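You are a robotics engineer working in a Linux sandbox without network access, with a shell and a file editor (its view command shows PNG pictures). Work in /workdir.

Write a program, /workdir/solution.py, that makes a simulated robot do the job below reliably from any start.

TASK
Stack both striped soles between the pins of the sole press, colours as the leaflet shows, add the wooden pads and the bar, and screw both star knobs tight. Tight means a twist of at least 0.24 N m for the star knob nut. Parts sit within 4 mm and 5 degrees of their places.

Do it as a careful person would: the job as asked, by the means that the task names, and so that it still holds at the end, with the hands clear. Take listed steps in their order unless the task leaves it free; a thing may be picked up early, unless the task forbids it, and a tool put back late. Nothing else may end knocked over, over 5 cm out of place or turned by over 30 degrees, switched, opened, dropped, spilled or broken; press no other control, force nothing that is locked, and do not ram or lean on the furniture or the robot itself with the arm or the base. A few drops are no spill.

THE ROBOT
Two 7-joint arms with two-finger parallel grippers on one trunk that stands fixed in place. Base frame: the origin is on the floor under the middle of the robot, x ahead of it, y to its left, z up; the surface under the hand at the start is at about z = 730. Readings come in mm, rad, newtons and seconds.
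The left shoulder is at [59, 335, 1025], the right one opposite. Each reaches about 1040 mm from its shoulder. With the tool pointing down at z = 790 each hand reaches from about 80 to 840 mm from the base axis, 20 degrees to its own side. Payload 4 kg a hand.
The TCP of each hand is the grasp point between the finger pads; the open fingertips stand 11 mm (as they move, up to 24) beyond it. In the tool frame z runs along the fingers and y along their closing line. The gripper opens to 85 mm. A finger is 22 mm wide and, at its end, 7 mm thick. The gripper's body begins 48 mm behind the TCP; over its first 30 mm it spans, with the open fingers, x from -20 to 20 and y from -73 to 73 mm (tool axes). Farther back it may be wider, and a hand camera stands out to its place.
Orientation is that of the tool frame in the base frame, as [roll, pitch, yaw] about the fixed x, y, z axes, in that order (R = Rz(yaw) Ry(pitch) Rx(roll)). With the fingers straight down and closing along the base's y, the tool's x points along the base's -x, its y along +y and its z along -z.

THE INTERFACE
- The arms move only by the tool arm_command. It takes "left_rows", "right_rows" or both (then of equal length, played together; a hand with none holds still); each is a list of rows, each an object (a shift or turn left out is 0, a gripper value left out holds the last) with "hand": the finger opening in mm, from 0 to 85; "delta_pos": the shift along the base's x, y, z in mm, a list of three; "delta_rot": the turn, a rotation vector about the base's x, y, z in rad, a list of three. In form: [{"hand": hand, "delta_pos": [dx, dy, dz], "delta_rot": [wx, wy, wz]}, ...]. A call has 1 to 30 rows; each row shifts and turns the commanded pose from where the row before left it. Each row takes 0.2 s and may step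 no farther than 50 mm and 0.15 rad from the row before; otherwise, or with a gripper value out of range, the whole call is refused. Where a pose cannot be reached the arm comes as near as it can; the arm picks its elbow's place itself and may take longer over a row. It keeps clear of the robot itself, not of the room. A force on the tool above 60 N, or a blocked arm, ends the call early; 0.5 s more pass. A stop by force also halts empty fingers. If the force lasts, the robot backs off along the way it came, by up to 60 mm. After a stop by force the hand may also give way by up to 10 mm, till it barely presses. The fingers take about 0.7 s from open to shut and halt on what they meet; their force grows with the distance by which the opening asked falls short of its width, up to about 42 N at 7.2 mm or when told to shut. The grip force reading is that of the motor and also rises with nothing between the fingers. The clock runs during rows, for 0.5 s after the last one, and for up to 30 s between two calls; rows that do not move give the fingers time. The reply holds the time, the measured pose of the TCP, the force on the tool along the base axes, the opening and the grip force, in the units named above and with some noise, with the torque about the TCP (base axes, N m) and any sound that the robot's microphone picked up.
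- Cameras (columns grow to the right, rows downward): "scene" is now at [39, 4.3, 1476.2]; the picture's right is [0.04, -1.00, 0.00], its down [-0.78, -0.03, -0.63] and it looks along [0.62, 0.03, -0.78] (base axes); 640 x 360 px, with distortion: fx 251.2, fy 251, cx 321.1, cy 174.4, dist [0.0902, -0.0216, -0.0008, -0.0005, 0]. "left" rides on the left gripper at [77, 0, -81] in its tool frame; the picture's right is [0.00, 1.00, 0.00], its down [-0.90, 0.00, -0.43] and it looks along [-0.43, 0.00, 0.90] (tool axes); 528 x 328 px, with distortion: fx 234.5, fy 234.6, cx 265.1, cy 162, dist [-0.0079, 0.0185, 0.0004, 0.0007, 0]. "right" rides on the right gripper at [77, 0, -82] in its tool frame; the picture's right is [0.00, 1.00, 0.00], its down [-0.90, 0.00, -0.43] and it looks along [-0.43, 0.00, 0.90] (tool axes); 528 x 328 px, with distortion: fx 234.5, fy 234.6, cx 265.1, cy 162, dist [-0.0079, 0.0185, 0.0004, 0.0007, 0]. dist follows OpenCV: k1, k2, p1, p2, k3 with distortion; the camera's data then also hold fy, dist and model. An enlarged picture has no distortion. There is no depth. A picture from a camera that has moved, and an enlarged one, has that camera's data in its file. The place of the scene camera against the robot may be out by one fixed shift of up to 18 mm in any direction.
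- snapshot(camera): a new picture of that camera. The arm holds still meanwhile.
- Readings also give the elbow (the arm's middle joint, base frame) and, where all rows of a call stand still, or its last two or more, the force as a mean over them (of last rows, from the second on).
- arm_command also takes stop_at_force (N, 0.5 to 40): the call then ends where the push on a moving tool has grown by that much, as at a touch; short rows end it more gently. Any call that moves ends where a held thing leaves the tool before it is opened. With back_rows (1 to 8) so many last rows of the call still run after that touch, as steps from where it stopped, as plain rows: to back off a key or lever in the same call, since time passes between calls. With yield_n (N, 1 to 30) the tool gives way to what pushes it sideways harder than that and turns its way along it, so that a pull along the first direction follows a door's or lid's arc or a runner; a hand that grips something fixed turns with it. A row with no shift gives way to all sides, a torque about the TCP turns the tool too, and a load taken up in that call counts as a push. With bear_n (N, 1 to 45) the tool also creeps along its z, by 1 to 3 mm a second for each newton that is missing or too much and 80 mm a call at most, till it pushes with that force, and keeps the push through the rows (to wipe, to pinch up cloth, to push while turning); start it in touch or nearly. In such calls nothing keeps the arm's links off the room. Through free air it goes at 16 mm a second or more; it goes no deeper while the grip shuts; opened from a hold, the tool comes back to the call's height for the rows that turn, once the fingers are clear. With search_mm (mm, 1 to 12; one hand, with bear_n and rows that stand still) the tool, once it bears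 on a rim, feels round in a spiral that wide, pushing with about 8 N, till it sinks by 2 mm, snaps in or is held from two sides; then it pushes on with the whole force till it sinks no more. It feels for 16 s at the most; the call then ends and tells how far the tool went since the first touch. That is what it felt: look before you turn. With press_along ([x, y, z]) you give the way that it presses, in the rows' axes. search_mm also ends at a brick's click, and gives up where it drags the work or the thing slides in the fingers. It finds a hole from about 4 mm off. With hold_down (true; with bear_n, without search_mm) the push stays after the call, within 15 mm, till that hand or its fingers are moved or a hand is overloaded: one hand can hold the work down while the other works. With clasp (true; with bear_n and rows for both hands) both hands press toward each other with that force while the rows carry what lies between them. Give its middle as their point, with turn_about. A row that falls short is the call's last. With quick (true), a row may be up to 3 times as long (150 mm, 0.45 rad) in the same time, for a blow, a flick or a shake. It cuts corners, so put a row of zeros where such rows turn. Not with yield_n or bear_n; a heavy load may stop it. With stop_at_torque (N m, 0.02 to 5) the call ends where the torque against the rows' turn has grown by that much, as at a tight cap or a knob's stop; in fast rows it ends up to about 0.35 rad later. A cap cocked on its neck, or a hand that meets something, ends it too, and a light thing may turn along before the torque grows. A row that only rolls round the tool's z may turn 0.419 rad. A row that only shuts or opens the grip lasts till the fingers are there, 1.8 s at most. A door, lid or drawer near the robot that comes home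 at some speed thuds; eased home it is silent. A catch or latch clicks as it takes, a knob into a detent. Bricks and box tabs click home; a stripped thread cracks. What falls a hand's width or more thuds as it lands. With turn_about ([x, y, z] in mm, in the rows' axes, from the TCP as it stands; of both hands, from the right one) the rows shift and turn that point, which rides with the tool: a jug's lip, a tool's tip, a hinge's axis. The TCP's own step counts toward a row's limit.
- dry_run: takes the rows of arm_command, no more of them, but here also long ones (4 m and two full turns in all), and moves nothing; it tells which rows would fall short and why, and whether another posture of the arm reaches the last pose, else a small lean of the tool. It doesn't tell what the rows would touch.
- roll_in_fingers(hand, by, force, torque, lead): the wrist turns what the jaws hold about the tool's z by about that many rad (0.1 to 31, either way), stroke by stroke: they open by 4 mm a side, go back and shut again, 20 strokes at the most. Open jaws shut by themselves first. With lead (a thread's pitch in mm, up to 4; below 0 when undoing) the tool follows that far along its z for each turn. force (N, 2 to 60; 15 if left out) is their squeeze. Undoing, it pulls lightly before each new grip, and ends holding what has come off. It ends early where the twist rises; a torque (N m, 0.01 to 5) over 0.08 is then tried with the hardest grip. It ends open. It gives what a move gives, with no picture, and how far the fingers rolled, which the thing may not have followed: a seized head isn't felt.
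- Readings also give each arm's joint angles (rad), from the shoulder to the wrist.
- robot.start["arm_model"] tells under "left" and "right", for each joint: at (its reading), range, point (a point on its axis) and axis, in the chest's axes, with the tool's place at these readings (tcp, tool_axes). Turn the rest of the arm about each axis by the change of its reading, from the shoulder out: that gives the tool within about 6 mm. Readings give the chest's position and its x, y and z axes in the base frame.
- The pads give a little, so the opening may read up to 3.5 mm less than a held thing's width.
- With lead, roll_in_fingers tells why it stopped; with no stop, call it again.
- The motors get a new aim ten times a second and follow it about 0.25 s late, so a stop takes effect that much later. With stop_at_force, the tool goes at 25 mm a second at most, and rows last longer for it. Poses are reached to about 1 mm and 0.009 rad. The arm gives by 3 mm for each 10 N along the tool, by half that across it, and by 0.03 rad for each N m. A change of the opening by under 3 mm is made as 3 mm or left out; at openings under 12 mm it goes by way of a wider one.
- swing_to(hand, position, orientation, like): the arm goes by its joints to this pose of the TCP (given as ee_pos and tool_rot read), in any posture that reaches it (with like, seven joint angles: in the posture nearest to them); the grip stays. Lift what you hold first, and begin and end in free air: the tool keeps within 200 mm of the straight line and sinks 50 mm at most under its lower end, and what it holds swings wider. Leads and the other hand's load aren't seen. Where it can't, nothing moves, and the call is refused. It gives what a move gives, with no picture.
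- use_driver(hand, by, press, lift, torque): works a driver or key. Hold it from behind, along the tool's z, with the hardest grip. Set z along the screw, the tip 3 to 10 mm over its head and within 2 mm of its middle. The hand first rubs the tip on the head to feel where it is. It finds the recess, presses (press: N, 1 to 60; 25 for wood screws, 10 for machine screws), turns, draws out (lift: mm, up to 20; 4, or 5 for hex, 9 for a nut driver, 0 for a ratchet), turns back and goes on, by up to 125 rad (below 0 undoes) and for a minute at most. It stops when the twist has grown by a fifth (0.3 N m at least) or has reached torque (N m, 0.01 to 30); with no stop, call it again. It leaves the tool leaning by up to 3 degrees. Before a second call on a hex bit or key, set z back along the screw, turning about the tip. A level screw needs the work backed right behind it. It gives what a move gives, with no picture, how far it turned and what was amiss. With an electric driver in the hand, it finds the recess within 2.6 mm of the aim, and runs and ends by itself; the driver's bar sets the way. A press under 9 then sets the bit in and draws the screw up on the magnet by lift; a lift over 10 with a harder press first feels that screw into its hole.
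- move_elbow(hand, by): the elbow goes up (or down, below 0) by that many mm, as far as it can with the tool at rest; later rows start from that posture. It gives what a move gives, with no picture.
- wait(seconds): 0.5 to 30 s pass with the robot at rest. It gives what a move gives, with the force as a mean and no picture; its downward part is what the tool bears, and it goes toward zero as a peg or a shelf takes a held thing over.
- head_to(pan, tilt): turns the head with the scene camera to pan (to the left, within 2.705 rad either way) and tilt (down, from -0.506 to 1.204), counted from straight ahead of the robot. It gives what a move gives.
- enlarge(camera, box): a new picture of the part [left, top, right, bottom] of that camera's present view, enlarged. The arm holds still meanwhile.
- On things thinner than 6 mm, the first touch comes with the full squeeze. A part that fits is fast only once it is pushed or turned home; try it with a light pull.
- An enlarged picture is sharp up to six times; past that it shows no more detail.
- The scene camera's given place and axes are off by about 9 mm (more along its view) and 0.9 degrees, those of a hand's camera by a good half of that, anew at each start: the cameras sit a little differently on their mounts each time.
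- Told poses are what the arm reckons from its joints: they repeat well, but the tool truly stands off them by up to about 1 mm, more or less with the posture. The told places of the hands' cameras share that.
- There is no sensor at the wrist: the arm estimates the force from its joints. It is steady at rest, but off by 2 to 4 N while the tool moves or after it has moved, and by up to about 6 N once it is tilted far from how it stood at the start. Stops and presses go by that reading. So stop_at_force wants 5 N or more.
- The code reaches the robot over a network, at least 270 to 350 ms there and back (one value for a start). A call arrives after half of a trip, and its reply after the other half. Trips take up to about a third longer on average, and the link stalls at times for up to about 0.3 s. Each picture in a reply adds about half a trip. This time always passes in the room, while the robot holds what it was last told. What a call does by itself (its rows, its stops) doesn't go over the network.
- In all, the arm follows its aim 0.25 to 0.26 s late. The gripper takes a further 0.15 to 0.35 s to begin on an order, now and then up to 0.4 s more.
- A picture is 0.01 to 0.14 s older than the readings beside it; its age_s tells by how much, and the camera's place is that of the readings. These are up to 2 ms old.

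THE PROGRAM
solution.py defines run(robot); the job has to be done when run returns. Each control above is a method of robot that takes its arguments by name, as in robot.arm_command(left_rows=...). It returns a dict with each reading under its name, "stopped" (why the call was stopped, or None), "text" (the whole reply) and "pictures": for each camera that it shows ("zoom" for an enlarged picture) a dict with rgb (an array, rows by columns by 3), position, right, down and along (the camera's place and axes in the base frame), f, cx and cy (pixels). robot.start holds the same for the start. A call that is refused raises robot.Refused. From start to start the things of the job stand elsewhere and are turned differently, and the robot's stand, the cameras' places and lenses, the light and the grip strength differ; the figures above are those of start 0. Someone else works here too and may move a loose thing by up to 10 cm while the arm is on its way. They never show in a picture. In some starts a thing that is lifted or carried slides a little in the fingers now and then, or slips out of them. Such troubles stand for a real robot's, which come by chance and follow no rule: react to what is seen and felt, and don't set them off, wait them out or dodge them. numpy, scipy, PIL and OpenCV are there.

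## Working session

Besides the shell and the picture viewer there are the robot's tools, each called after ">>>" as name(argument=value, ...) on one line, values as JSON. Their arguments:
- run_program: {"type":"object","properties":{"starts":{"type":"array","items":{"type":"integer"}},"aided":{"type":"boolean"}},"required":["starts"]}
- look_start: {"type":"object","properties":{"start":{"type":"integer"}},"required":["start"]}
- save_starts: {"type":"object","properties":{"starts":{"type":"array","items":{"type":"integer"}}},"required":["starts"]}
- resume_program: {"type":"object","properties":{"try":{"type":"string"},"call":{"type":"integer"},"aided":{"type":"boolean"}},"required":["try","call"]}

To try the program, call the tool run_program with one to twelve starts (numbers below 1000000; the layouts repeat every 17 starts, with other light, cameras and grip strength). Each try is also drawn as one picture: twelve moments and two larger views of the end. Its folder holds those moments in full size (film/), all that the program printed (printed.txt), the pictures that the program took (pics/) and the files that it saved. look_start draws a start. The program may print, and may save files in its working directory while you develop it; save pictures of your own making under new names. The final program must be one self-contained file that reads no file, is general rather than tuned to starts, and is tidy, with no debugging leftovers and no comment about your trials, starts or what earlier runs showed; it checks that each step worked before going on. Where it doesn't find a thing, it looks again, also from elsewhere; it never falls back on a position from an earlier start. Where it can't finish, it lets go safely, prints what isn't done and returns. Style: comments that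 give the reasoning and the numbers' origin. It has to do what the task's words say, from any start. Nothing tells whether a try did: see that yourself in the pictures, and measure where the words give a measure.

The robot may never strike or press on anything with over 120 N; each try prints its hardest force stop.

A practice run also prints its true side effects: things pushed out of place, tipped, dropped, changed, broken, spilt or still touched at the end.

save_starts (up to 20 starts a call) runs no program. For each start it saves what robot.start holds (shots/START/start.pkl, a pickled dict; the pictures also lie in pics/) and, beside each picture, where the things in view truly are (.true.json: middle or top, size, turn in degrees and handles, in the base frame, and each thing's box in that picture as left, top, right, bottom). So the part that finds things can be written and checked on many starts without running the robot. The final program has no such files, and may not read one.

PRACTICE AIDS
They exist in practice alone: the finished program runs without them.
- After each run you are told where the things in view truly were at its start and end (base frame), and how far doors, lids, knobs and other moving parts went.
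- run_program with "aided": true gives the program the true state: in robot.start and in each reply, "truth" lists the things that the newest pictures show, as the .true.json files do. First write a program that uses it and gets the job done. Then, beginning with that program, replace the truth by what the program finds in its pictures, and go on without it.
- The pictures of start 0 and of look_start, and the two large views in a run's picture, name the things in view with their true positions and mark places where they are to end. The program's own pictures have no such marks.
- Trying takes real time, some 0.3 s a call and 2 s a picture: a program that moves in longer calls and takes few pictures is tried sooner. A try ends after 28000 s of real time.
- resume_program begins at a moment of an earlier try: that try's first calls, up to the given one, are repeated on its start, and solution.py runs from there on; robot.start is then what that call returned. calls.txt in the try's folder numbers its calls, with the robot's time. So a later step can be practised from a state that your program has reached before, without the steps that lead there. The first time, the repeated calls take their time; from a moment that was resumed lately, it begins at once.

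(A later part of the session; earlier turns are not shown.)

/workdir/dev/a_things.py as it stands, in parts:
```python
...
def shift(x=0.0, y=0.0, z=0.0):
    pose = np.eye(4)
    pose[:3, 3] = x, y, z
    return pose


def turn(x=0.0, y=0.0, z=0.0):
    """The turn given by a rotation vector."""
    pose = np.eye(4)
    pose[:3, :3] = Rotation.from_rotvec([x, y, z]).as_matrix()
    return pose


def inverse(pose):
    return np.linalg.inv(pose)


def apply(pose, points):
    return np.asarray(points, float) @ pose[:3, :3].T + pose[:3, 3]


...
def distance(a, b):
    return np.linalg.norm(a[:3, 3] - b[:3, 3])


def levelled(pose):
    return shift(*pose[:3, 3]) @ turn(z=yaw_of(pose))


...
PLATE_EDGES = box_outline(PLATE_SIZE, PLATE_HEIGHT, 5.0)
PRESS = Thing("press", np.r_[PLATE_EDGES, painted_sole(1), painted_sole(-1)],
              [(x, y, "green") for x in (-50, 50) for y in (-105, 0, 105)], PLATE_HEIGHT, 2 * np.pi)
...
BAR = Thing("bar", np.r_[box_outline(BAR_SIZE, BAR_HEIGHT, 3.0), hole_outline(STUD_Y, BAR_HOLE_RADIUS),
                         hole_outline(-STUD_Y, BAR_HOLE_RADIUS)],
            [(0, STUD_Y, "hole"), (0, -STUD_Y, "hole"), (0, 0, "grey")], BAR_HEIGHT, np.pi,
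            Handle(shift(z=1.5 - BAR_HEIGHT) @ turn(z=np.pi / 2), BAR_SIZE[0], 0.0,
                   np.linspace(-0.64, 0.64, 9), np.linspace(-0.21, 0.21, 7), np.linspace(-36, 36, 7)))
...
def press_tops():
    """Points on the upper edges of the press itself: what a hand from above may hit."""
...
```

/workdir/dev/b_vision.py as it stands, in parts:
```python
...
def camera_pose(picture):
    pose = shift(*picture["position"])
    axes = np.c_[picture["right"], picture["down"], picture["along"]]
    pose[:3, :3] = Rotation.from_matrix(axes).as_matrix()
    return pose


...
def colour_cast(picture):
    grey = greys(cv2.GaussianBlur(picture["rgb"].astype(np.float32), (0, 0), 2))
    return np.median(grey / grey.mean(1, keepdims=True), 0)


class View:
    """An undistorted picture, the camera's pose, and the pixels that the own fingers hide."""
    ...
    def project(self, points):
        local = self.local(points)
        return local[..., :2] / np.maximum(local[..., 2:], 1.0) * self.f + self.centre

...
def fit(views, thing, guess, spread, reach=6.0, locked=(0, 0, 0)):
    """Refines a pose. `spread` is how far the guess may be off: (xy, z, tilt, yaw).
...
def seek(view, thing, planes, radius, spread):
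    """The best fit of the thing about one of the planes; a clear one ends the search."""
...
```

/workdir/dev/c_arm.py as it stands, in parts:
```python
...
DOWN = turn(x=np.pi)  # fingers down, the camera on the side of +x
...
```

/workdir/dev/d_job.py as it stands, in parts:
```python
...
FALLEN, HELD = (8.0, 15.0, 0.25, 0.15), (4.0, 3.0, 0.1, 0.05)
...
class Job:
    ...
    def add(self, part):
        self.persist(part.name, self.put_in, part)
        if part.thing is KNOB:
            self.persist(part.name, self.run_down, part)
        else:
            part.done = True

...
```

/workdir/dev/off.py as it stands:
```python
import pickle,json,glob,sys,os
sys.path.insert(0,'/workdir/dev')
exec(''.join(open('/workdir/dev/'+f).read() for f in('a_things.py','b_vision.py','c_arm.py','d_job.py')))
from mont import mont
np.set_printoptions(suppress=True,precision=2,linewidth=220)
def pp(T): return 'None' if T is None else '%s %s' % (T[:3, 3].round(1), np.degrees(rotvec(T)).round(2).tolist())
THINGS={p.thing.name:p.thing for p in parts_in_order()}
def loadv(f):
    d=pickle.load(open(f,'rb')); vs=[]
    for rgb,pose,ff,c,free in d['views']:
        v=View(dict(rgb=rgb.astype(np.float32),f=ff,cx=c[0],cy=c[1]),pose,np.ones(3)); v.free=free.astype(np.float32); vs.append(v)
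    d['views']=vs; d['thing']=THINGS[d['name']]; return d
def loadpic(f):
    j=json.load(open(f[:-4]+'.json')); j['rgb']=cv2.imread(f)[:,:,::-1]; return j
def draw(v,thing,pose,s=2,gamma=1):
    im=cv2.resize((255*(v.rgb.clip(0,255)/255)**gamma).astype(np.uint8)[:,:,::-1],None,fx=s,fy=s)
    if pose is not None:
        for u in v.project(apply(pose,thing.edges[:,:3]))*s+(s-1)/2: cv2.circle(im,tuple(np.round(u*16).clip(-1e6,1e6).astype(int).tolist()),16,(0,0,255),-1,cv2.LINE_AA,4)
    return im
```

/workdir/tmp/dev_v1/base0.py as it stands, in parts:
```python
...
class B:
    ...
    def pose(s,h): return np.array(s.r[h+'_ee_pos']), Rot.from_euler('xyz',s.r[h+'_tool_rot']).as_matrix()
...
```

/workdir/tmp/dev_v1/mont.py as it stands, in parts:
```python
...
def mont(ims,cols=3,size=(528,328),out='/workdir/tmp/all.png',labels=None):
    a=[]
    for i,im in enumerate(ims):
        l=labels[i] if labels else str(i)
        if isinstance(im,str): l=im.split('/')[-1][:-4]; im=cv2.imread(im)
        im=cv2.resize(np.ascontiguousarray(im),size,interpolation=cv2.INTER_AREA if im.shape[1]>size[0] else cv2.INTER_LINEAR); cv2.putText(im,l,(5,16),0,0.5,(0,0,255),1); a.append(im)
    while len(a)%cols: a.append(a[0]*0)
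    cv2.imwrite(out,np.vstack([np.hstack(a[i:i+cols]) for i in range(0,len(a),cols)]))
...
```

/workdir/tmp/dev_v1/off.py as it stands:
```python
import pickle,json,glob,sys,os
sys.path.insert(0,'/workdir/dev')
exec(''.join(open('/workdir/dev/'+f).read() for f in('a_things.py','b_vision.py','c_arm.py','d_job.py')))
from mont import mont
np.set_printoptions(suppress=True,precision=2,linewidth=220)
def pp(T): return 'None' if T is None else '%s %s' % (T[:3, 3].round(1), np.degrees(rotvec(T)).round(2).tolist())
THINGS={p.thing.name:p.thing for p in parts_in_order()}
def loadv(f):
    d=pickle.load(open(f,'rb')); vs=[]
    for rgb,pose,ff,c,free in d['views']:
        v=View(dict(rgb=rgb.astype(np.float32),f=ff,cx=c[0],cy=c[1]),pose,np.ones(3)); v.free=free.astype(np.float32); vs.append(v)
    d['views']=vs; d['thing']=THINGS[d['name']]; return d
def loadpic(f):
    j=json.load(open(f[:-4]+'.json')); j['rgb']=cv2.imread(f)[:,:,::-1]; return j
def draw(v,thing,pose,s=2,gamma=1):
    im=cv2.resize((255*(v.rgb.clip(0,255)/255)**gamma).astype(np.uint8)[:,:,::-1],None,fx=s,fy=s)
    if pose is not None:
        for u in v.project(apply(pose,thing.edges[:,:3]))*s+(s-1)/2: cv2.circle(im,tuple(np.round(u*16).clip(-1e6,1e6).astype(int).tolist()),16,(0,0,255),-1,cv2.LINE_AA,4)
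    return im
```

View /workdir/tmp/all.png

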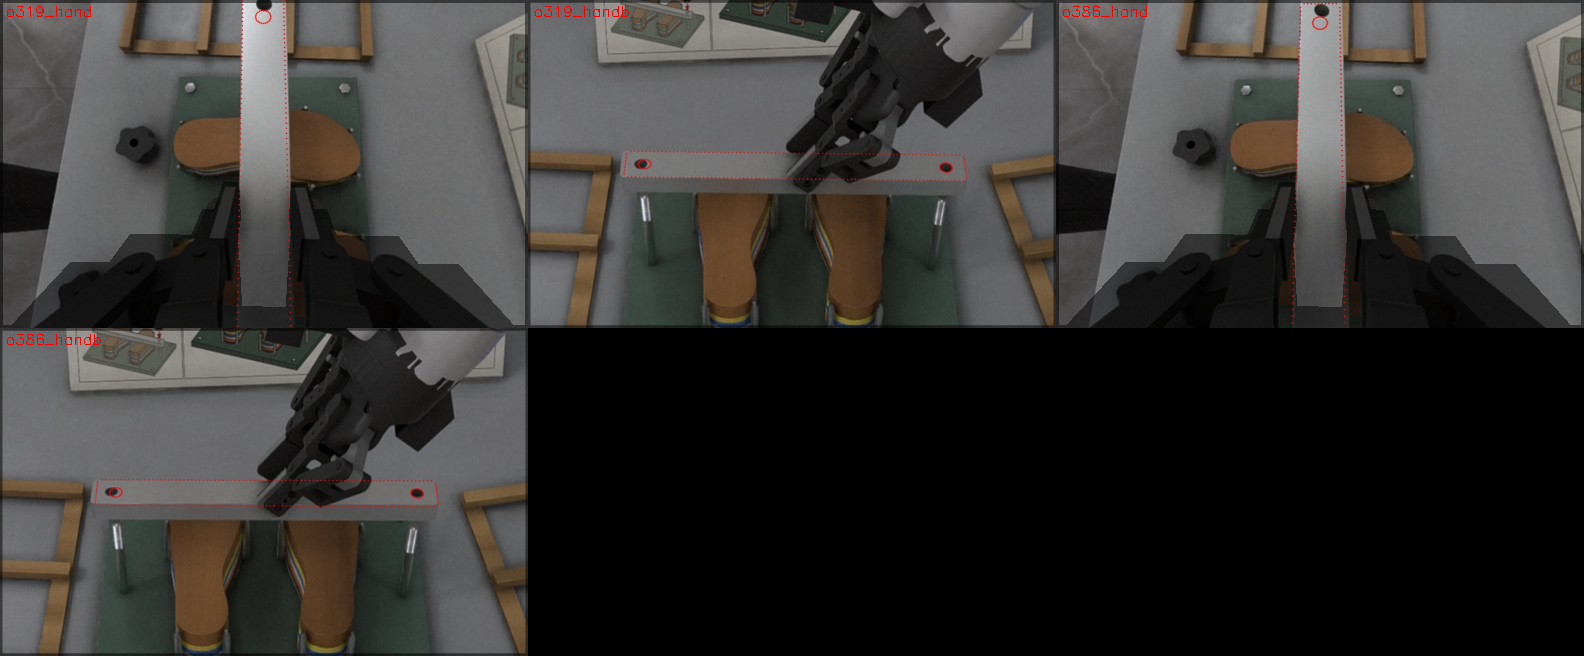

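```bash
cd /workdir && cat > tmp/t1.py <<'EOF'
import sys; sys.path.insert(0,'dev')
from off import *
ims=[]
for n in (319,341,386):
    d=loadv('runs/022_start16/v%03d.pkl'%n); vs=d['views']
    print(n,'first fit',pp(d['fits'][0]),'last',pp(d['fits'][-1]))
    hold=shift(0,-14.4,16)@turn(*np.radians([28.71,-28.71,86.64]))@DOWN
    if n==386: hold=shift(0,-14.4,17.8)@turn(*np.radians([28.71,-28.71,86.64]))@DOWN
    g=d['tool']@inverse(hold); print(' guess',pp(g))
    for sp in (HELD,(4,3,.2,.05)):
      for reach in (6,9):
        f=fit(vs,BAR,g,sp,reach=reach); print('  free',reach,pp(f.pose),f.support)
    for k in (0,1):
        f=fit(vs[k:k+1],BAR,g,HELD); print('  view',k,pp(f.pose),f.support)
    for r in (-8,-4,4,8):
        f=fit(vs,BAR,g@turn(y=np.radians(r)),HELD); print('  roll',r,pp(f.pose),f.support)
    f=fit(vs,BAR,g,HELD)
    ims+= [draw(v,BAR,f.pose,2,0.7) for v in vs]
for i,im in enumerate(ims): cv2.imwrite('tmp/m%d.png'%i,im)
EOF
python tmp/t1.py; cat dev/mont.py
```

```text
319 first fit [649.2 -20.3 851.2] [1.66, 0.31, 0.65] last [648.3 -21.5 841. ] [0.5, 0.27, 0.59]
 guess [649.3 -20.  848. ] [0.4, 0.31, 0.04]
  free 6 [649.5 -20.3 850.3] [1.93, 9.82, 0.87] 0.32575757575757575
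  free 9 [648.4 -19.5 847.5] [0.4, 23.73, 0.68] 0.2975929978118162
  free 6 [648.4 -19.8 848.5] [0.47, 27.18, 0.8] 0.29782608695652174
  free 9 [648.2 -20.7 850.5] [0.33, 32.96, 0.81] 0.4279475982532751
  view 0 [649.2 -18.9 848.9] [-0.06, 1.56, 0.69] 1.0
  view 1 [648.8 -20.  848.1] [0.79, 26.83, 1.49] 0.25386996904024767
  roll -8 [649.2 -19.7 848.3] [0.66, 2.38, 0.69] 0.32678132678132676
  roll -4 [649.5 -20.5 850.1] [1.96, 8.78, 0.89] 0.3241206030150754
  roll 4 [649.6 -20.4 849.9] [2.02, 12.2, 0.99] 0.3181818181818182
  roll 8 [653.1 -20.1 845.8] [1.64, 30.66, 3.81] 0.2814498933901919
341 first fit [649.3 -18.5 849.2] [-1.51, -0.1, 0.62] last [648.4 -20.8 838.8] [-0.0, -0.06, 0.56]
 guess [649.4 -19.4 847.5] [0.14, -0.11, -0.11]
  free 6 [649.7 -19.3 846.8] [0.03, 11.31, 0.74] 0.3121951219512195
  free 9 [648.5 -18.4 844.8] [-0.18, 23.29, 0.45] 0.3369330453563715
  free 6 [649.8 -19.6 847.1] [0.23, 13.31, 0.76] 0.3073170731707317
  free 9 [648.4 -18.7 846.2] [-0.13, 27.53, 0.54] 0.30982905982905984
  view 0 [649.4 -17.8 846.7] [-0.77, 2.89, 0.6] 0.9893617021276596
  view 1 [653.2 -18.3 844.5] [-1.46, 23.36, -1.87] 0.16408668730650156
  roll -8 [649.5 -18.6 848.8] [-1.37, 3.99, 0.62] 0.3762135922330097
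  roll -4 [649.6 -19.  846.4] [0.05, 5.91, 0.72] 0.3389423076923077
  roll 4 [649.6 -19.  848.7] [-1.13, 10.14, 0.6] 0.3374083129584352
  roll 8 [649.9 -20.6 849.1] [1.19, 16.7, 0.95] 0.35396039603960394
386 first fit [649.4 -20.7 848.4] [2.95, 0.19, -0.26] last [648.5 -20.6 841.6] [-0.51, 0.23, 0.06]
 guess [649.8 -19.4 850.2] [0.36, 0.19, -0.12]
  free 6 [650.  -20.4 849.8] [0.6, 10.01, 0.28] 0.30528846153846156
  free 9 [649.6 -20.7 847.9] [2.77, 5.62, -0.01] 0.41148325358851673
  free 6 [650.2 -19.6 851.2] [-0.68, 15.21, 0.19] 0.321256038647343
  free 9 [650.3 -20.9 848.1] [3.05, 12.84, 0.73] 0.3526570048309179
  view 0 [649.8 -17.2 850.2] [-1.59, 5.69, 0.08] 0.9897959183673469
  view 1 [648.9 -20.1 848.9] [2.18, 5.25, -0.87] 0.3065015479876161
  roll -8 [649.6 -20.7 848.3] [2.83, 4.74, -0.11] 0.4014423076923077
  roll -4 [649.6 -20.7 848.2] [2.86, 4.84, -0.08] 0.40865384615384615
  roll 4 [650.1 -19.1 851.4] [-1.08, 12.36, 0.12] 0.3140096618357488
  roll 8 [650.2 -19.5 851.3] [-0.75, 14.78, 0.17] 0.3188405797101449
import sys,cv2,numpy as np
def mont(ims,cols=3,size=(528,328),out='/workdir/tmp/all.png',labels=None):
    a=[]
    for i,im in enumerate(ims):
        l=labels[i] if labels else str(i)
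        if isinstance(im,str): l=im.split('/')[-1][:-4]; im=cv2.imread(im)
        im=cv2.resize(np.ascontiguousarray(im),size,interpolation=cv2.INTER_AREA if im.shape[1]>size[0] else cv2.INTER_LINEAR); cv2.putText(im,l,(5,16),0,0.5,(0,0,255),1); a.append(im)
    while len(a)%cols: a.append(a[0]*0)
    cv2.imwrite(out,np.vstack([np.hstack(a[i:i+cols]) for i in range(0,len(a),cols)]))
if __name__=='__main__': mont(sys.argv[1:])
```

```bash
cd /workdir && cat > tmp/t1.py <<'EOF'
import sys; sys.path.insert(0,'dev')
from off import *
ims=[]
for n in (319,386):
    d=loadv('runs/022_start16/v%03d.pkl'%n); vs=d['views']
    hold=shift(0,-14.4,16)@turn(*np.radians([28.71,-28.71,86.64]))@DOWN
    g=d['tool']@inverse(hold)
    f=fit(vs[:1],BAR,g,HELD)
    ims.append(draw(vs[1],BAR,f.pose,2,0.7))
cv2.imwrite('tmp/all.png',np.vstack(ims))
EOF
python tmp/t1.py
```

```text
(no output)
```

View /workdir/tmp/all.png

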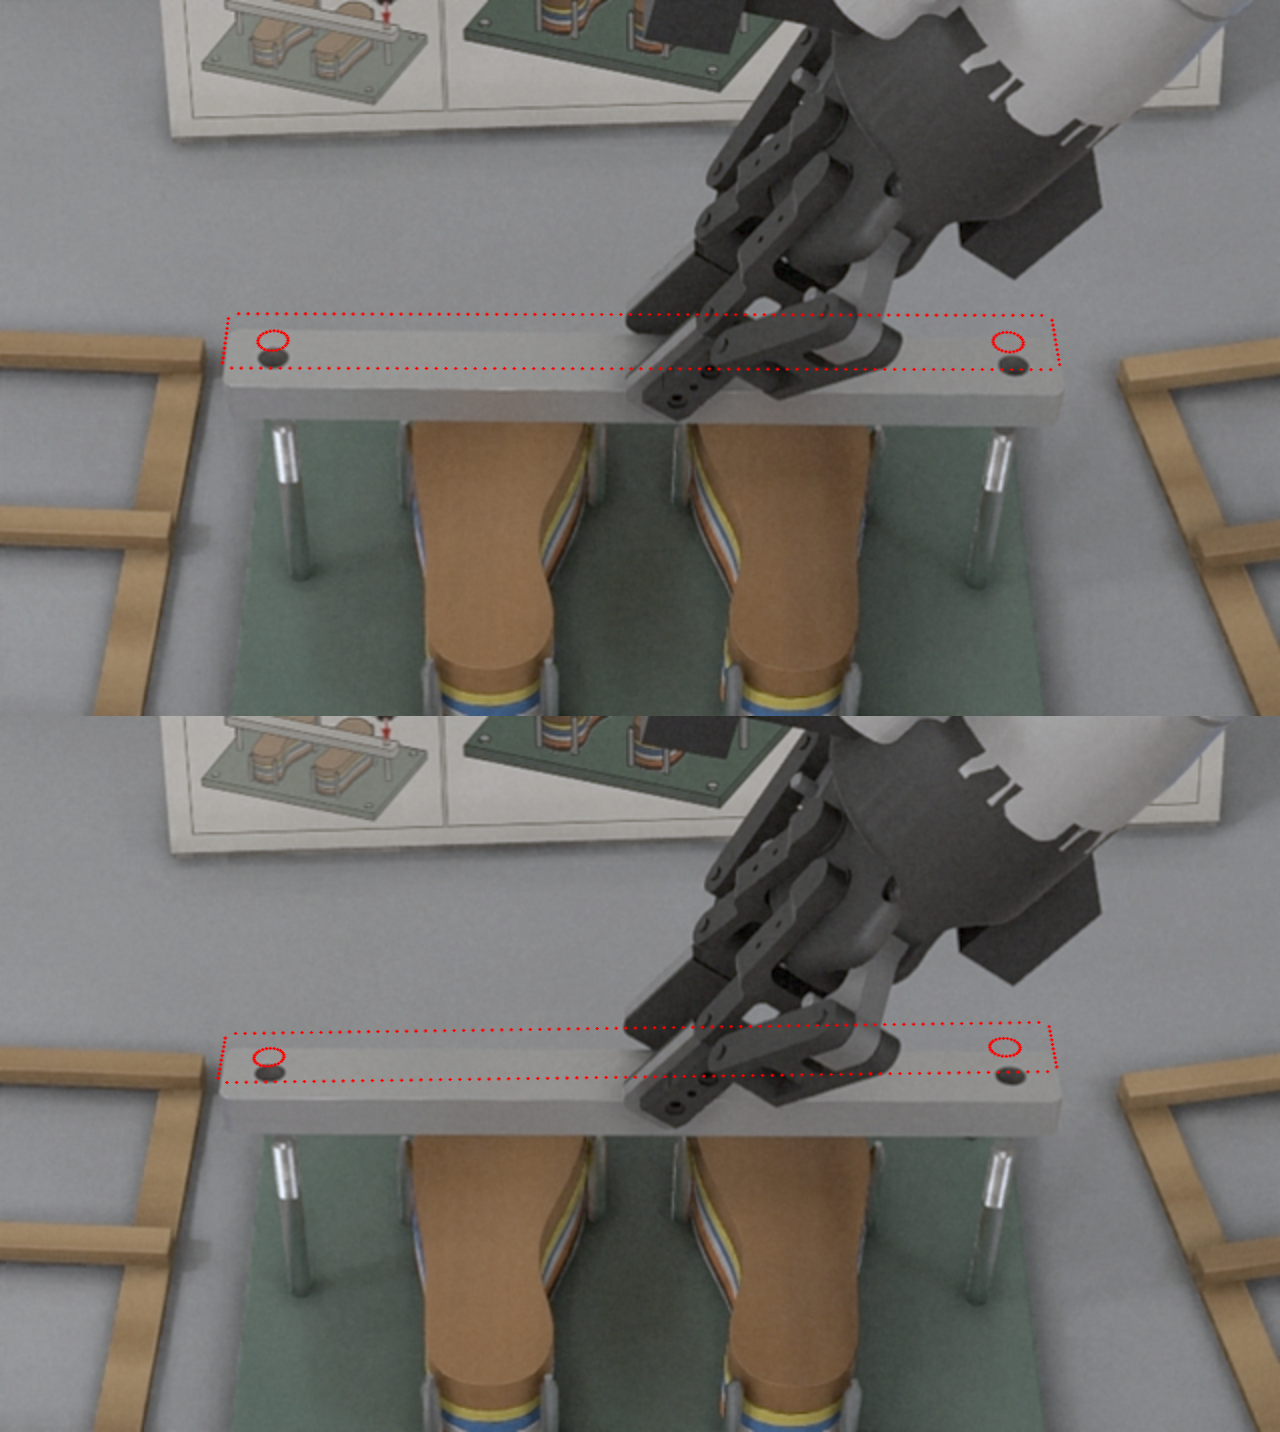

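```bash
cd /workdir && cat > tmp/t1.py <<'EOF'
import sys; sys.path.insert(0,'dev')
from off import *
s=pickle.load(open('runs/022_start16/s306.pkl','rb'))
print(pp(s['job']['press']), pp(s['arms'][1]['press'])); print(pp(s['job']['press']@s['job']['scene_camera']))
d=loadv('runs/022_start16/v319.pkl'); v=d['views'][1]
P=s['arms'][1]['press']
im=draw(v,PRESS,P,2,0.7)
for u in v.project(apply(P,press_tops()))*2: cv2.circle(im,tuple(np.round(u).astype(int).tolist()),1,(0,255,0),-1)
pics=sorted(glob.glob('runs/022_start16/pics/*zoom.png'))[:3]; print(pics)
ims=[im]
for p in pics[1:2]:
    j=loadpic(p); print(pp(camera_pose(j)))
    v=View(j,s['job']['press']@s['job']['scene_camera'],s['job']['scene_cast'])
    im=draw(v,PRESS,s['job']['press'],2,0.7)
    for u in v.project(apply(s['job']['press'],press_tops()))*2: cv2.circle(im,tuple(np.round(u).astype(int).tolist()),1,(0,255,0),-1)
    ims.append(im)
print([i.shape for i in ims])
w=min(i.shape[1] for i in ims)
cv2.imwrite('tmp/all.png',np.vstack([i[:,:w] for i in ims]))
EOF
python tmp/t1.py
```

```text
[649.7 -20.1 742. ] [0.01, -0.01, 0.01] [649.7 -20.  742.6] [0.02, 0.01, -0.11]
[  -0.1   -9.8 1439. ] [-104.86, 103.01, -37.62]
['runs/022_start16/pics/007_zoom.png', 'runs/022_start16/pics/008_zoom.png', 'runs/022_start16/pics/011_zoom.png']
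[  38.6    0.1 1475.6] [-105.16, 105.1, -36.58]
[(716, 1280, 3), (716, 1280, 3)]
```

View /workdir/tmp/all.png

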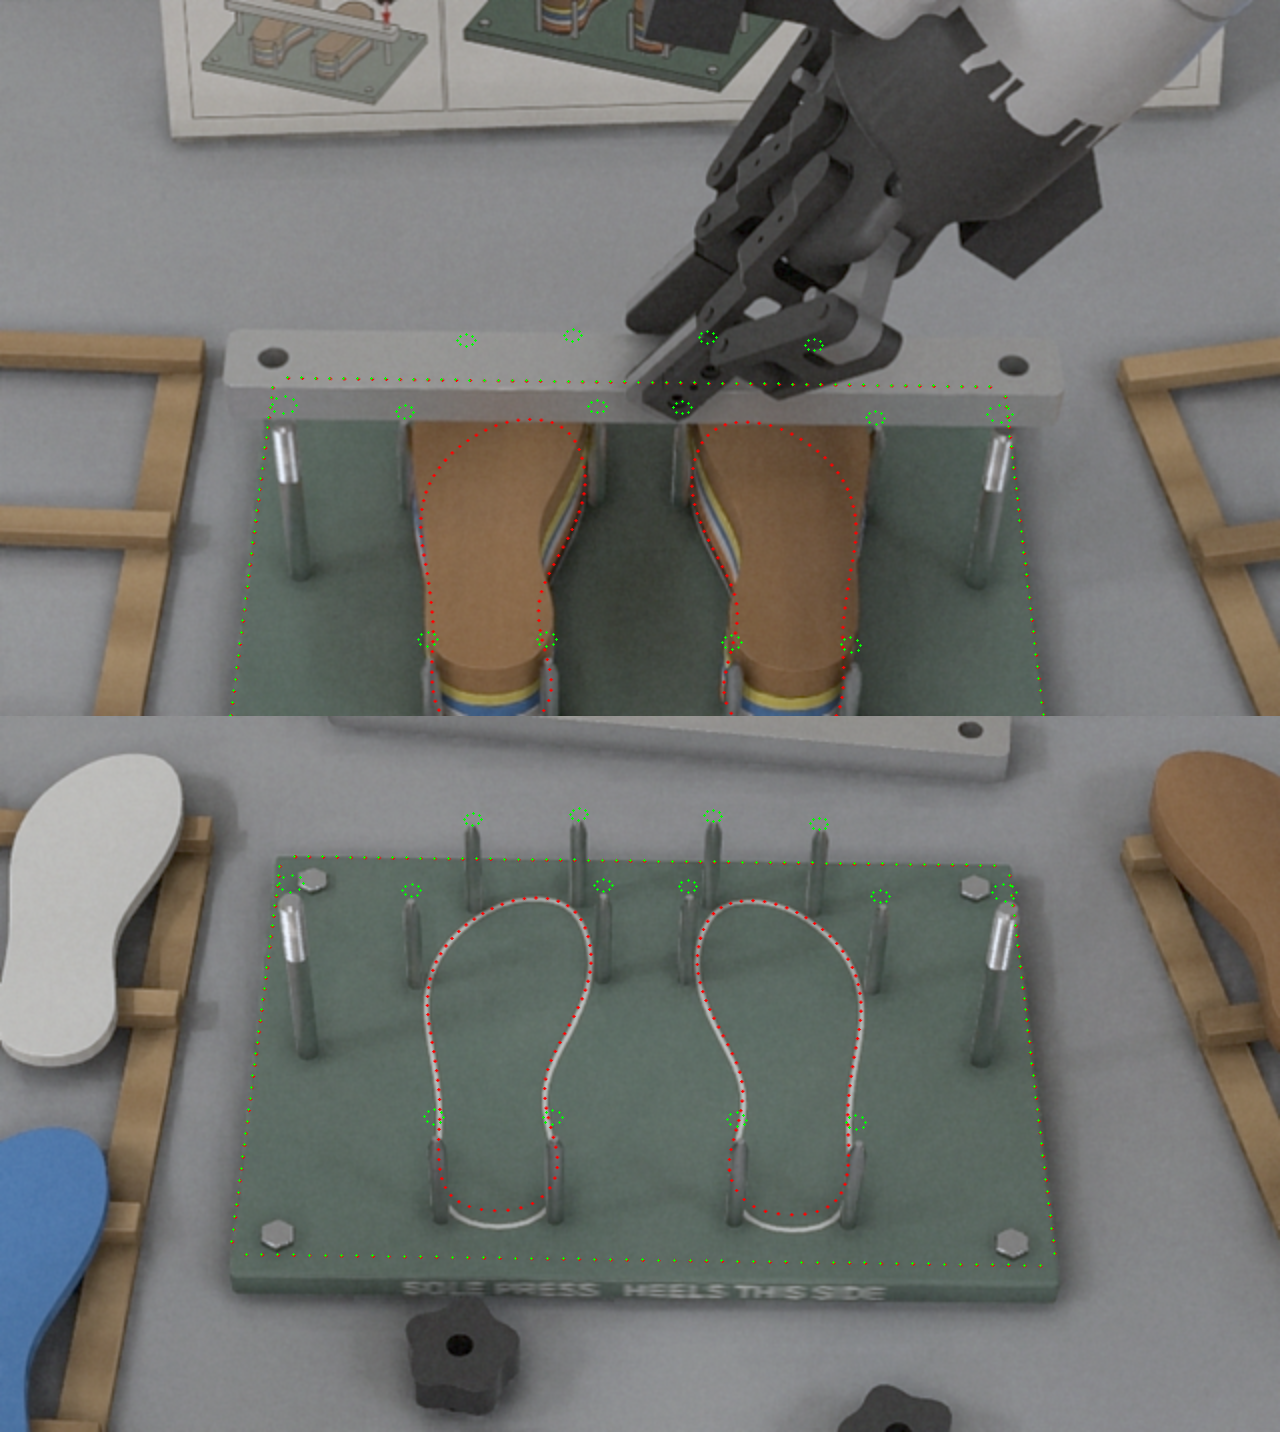

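```bash
cd /workdir && cat > tmp/t2.py <<'EOF'
import sys; sys.path.insert(0,'dev')
from off import *
seen=set()
for r in sorted(glob.glob('runs/*'))[::-1]:
    z=sorted(glob.glob(r+'/pics/*zoom.png'))
    if len(z)<2 or not glob.glob(r+'/pics/000_scene.png'): continue
    a,b=loadpic(z[0]),loadpic(z[1])
    if a['position'][2]<1300 or b['position'][2]<1300 or r.split('_')[1] in seen: continue
    seen.add(r.split('_')[1])
    cast=colour_cast(loadpic(r+'/pics/000_scene.png'))
    cam=camera_pose(a)
    f0=seek(View(a,cam,cast),PRESS,[shift(610,0,742)],250,(8,8,.015,.1))
    v=View(b,cam,cast)
    print(r,'wide',pp(f0.pose),'%.2f'%f0.support)
    f=fit([v],PRESS,f0.pose,(8,15,.015,.05),reach=4); print('   old ',pp(f.pose),'%.2f'%f.support)
    for reach in (6,9):
        f=fit([v],PRESS,levelled(f0.pose),(8,15,.015,.05),reach=reach); print('   lev',reach,pp(f.pose),'%.2f'%f.support)
    for dz in (-20,0,20):
        f=seek(v,PRESS,[shift(*f0.pose[:2,3],742+dz)],40,(8,15,.015,.05)); print('   seek',dz,pp(f.pose),'%.2f'%f.support)
EOF
python tmp/t2.py
```

```text
runs/022_start9 wide [ 589.7 -125.   740.4] [-0.52, 0.19, -0.35] 0.83
   old  [ 589.  -125.1  740.9] [-0.37, 0.26, -0.27] 0.82
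   lev 6 [ 589.  -125.1  741. ] [-0.36, 0.27, -0.27] 0.82
   lev 9 [ 589.  -125.1  741. ] [-0.37, 0.25, -0.26] 0.82
   seek -20 [ 589.1 -125.1  740.9] [-0.36, 0.26, -0.26] 0.82
   seek 0 [ 589.  -125.1  741. ] [-0.36, 0.27, -0.27] 0.82
   seek 20 [ 588.9 -125.1  741.1] [-0.34, 0.27, -0.26] 0.82
runs/022_start4 wide [656.1  58.6 748.3] [0.2, -0.01, 0.11] 0.77
   old  [655.4  58.3 749.3] [0.21, 0.24, 0.15] 0.87
   lev 6 [655.4  58.3 749.3] [0.21, 0.24, 0.15] 0.87
   lev 9 [655.4  58.3 749.3] [0.2, 0.24, 0.15] 0.87
   seek -20 [659.7  58.3 748.5] [0.11, 2.49, 0.09] 0.62
   seek 0 [655.5  58.3 749.2] [0.21, 0.24, 0.15] 0.87
   seek 20 [655.4  58.3 749.4] [0.21, 0.24, 0.15] 0.87
runs/022_start16 wide [668.5 -20.2 758.6] [-0.16, 1.81, -1.11] 0.61
   old  [667.2 -20.7 759.7] [0.04, 1.69, -0.96] 0.59
   lev 6 [667.3 -20.8 759.5] [0.05, 1.61, -0.95] 0.58
   lev 9 [667.2 -20.8 759.6] [0.05, 1.6, -0.94] 0.58
   seek -20 [667.8 -20.8 759. ] [0.06, 1.61, -0.94] 0.57
   seek 0 [667.6 -20.8 759.2] [0.05, 1.59, -0.94] 0.58
   seek 20 [662.1 -20.7 761.2] [0.24, -0.69, -0.65] 0.75
runs/022_start12 wide [ 595.3 -105.1  742.9] [0.18, -0.12, -0.28] 0.82
   old  [ 594.6 -105.3  743.4] [0.31, 0.06, -0.34] 0.83
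   lev 6 [ 594.6 -105.3  743.4] [0.32, 0.06, -0.34] 0.83
   lev 9 [ 594.6 -105.3  743.5] [0.32, 0.06, -0.34] 0.83
   seek -20 [ 594.7 -105.3  743.3] [0.3, 0.05, -0.35] 0.83
   seek 0 [ 594.6 -105.3  743.4] [0.32, 0.06, -0.34] 0.83
   seek 20 [ 594.5 -105.2  743.5] [0.31, 0.06, -0.33] 0.83
runs/018_start5 wide [669.7   1.8 751.3] [-0.59, -0.72, 0.18] 0.75
   old  [669.5   1.8 751.1] [-0.92, -0.64, -0.01] 0.83
   lev 6 [669.4   1.8 751.2] [-0.88, -0.61, 0.02] 0.84
   lev 9 [669.4   1.8 751.2] [-0.87, -0.62, 0.02] 0.83
   seek -20 [669.6   1.8 751. ] [-0.88, -0.65, 0.01] 0.83
   seek 0 [669.5   1.8 751.1] [-0.88, -0.62, 0.02] 0.83
   seek 20 [669.3   1.8 751.3] [-0.87, -0.61, 0.02] 0.83
runs/018_start14 wide [539.9 -23.9 734. ] [0.36, 1.12, 0.33] 0.81
   old  [538.3 -23.9 736. ] [0.28, 1.84, 0.41] 0.87
   lev 6 [538.5 -23.9 735.8] [0.3, 1.78, 0.41] 0.85
   lev 9 [538.5 -23.9 735.8] [0.29, 1.79, 0.41] 0.85
   seek -20 [538.6 -23.9 735.6] [0.31, 1.75, 0.41] 0.85
   seek 0 [538.4 -23.9 735.9] [0.29, 1.8, 0.41] 0.86
   seek 20 [538.2 -23.9 736.3] [0.26, 1.85, 0.4] 0.87
runs/015_start1 wide [634.6 -85.5 757. ] [-0.06, 0.38, -0.04] 0.74
   old  [634.  -85.6 757.7] [-0.08, 0.44, -0.06] 0.71
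   lev 6 [634.  -85.6 757.7] [-0.08, 0.41, -0.06] 0.71
   lev 9 [634.1 -85.6 757.7] [-0.09, 0.46, -0.06] 0.71
   seek -20 [635.  -85.7 757.3] [-0.16, 0.85, -0.06] 0.78
   seek 0 [634.1 -85.6 757.6] [-0.09, 0.41, -0.06] 0.71
   seek 20 [634.  -85.6 757.7] [-0.08, 0.42, -0.06] 0.71
runs/010_start0 wide [639.5  31.4 752.4] [-0.04, 0.2, 0.87] 0.83
   old  [639.8  31.5 751.6] [-0.17, 0.05, 0.69] 0.72
   lev 6 [639.8  31.5 751.6] [-0.17, 0.05, 0.69] 0.72
   lev 9 [639.8  31.5 751.6] [-0.17, 0.04, 0.69] 0.72
   seek -20 [646.6  31.6 749.4] [0.39, 3.09, 1.25] 0.54
   seek 0 [639.9  31.5 751.5] [-0.17, 0.04, 0.69] 0.72
   seek 20 [639.7  31.5 751.7] [-0.16, 0.05, 0.71] 0.72
```

```bash
cd /workdir && cat > tmp/t2.py <<'EOF'
import sys; sys.path.insert(0,'dev')
from off import *
seen=set(); ims=[]
for r in sorted(glob.glob('runs/*'))[::-1]:
    z=sorted(glob.glob(r+'/pics/*zoom.png'))
    if len(z)<2 or not glob.glob(r+'/pics/000_scene.png'): continue
    a,b=loadpic(z[0]),loadpic(z[1])
    if a['position'][2]<1300 or b['position'][2]<1300 or r.split('_')[1] in seen: continue
    seen.add(r.split('_')[1])
    cast=colour_cast(loadpic(r+'/pics/000_scene.png'))
    cam=camera_pose(a)
    f0=seek(View(a,cam,cast),PRESS,[shift(610,0,742)],250,(8,8,.015,.1))
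    v=View(b,cam,cast)
    print(r,'wide',pp(f0.pose),'%.2f'%f0.support)
    ray=(f0.pose-cam)[:3,3]; ray/=np.linalg.norm(ray)
    fs=[]
    for d in np.linspace(-40,40,9):
        for dx in (-4,0,4):
            fs.append(fit([v],PRESS,shift(*ray*d)@shift(dx)@levelled(f0.pose),(8,15,.015,.05),reach=4))
    fs.sort(key=lambda f:-f.support)
    last=None
    for f in fs:
        if last is None or distance(f.pose,last)>0.7: print('    ',pp(f.pose),'%.2f'%f.support); last=f.pose
        if f.support<fs[0].support-0.15: break
    P=fs[0].pose
    im=draw(v,PRESS,P,2,0.7)
    for u in v.project(apply(P,press_tops()[len(PLATE_EDGES):]))*2+.5: cv2.circle(im,tuple(np.round(u).astype(int).tolist()),1,(0,255,0),-1)
    ims.append(im)
    if r.endswith('16'):
        s=pickle.load(open('runs/022_start16/s306.pkl','rb'))
        for n in (319,341,386):
            d=loadv('runs/022_start16/v%03d.pkl'%n); vs=d['views']; vs[1].pose=s['arms'][1]['press']@inverse(P)@cam
            hold=shift(0,-14.4,16)@turn(*np.radians([28.71,-28.71,86.64]))@DOWN
            f=fit(vs,BAR,d['tool']@inverse(hold),HELD); print('       bar',pp(f.pose),f.support)
            f=fit(vs,BAR,d['tool']@inverse(hold),HELD,locked=(0,1,0)); print('       bar locked',pp(f.pose),f.support)
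mont([ims[2],ims[6],ims[7],ims[5]],cols=2,size=(960,537))
EOF
python tmp/t2.py
```

```text
runs/022_start9 wide [ 589.7 -125.   740.4] [-0.52, 0.19, -0.35] 0.83
     [ 588.9 -125.1  741.1] [-0.35, 0.27, -0.26] 0.82
     [ 591.4 -125.2  740.4] [-0.57, 1.6, -0.52] 0.69
     [ 594. -125.  740.] [-0.46, 3.05, -0.38] 0.61
runs/022_start4 wide [656.1  58.6 748.3] [0.2, -0.01, 0.11] 0.77
     [655.4  58.3 749.3] [0.2, 0.24, 0.15] 0.87
     [657.4  58.3 748.6] [0.22, 1.09, 0.16] 0.69
runs/022_start16 wide [668.5 -20.2 758.6] [-0.16, 1.81, -1.11] 0.61
     [662.  -20.7 761.3] [0.24, -0.68, -0.65] 0.75
     [667.  -20.7 759.9] [0.06, 1.64, -0.93] 0.59
       bar [649.2 -19.6 847.8] [0.73, 1.67, 0.72] 0.8707317073170732
       bar locked [649.2 -19.5 847.9] [0.71, 0.33, 0.7] 0.8609756097560975
       bar [649.4 -18.8 845.6] [0.2, 4.42, 0.65] 0.8848920863309353
       bar locked [649.3 -18.8 845.9] [0.16, -0.08, 0.6] 0.7427884615384616
       bar [650.1 -18.2 848.3] [-0.28, 8.19, 0.22] 0.8964705882352941
       bar locked [649.7 -18.2 848.9] [-0.34, 0.2, 0.13] 0.611904761904762
runs/022_start12 wide [ 595.3 -105.1  742.9] [0.18, -0.12, -0.28] 0.82
     [ 594.7 -105.3  743.4] [0.31, 0.05, -0.34] 0.83
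     [ 592.5 -105.2  744.7] [0.51, -0.71, -0.21] 0.74
     [ 600.2 -105.3  742. ] [0.39, 3.01, -0.28] 0.61
runs/018_start5 wide [669.7   1.8 751.3] [-0.59, -0.72, 0.18] 0.75
     [669.5   1.8 751.1] [-0.89, -0.63, 0.01] 0.84
     [672.4   1.6 751.5] [-0.6, 2.11, 0.29] 0.55
runs/018_start14 wide [539.9 -23.9 734. ] [0.36, 1.12, 0.33] 0.81
     [538.2 -23.9 736.2] [0.27, 1.82, 0.4] 0.88
     [538.6 -23.9 735.6] [0.31, 1.76, 0.42] 0.85
     [539. -24. 737.] [0.34, 0.28, 0.38] 0.67
runs/015_start1 wide [634.6 -85.5 757. ] [-0.06, 0.38, -0.04] 0.74
     [634.7 -85.6 757.5] [-0.12, 0.81, -0.07] 0.76
     [631.8 -85.6 759.1] [0.12, -0.23, 0.1] 0.74
     [633.9 -85.6 757.8] [-0.08, 0.41, -0.05] 0.73
     [634.6 -85.6 757.7] [-0.11, 0.76, -0.08] 0.73
     [633.8 -85.6 757.9] [-0.07, 0.41, -0.05] 0.72
     [635.8 -85.7 757. ] [-0.18, 1.19, -0.12] 0.72
     [634.2 -85.6 757.6] [-0.09, 0.45, -0.06] 0.72
     [640.1 -85.8 755.7] [-0.21, 3.05, -0.12] 0.56
runs/010_start0 wide [639.5  31.4 752.4] [-0.04, 0.2, 0.87] 0.83
     [639.5  31.4 752. ] [-0.13, 0.07, 0.75] 0.73
     [640.   31.5 751.4] [-0.17, 0.03, 0.68] 0.73
     [622.8  32.6 772.2] [0.18, 1.79, 1.05] 0.62
     [646.2  31.5 749.9] [0.4, 3.12, 1.26] 0.55
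```

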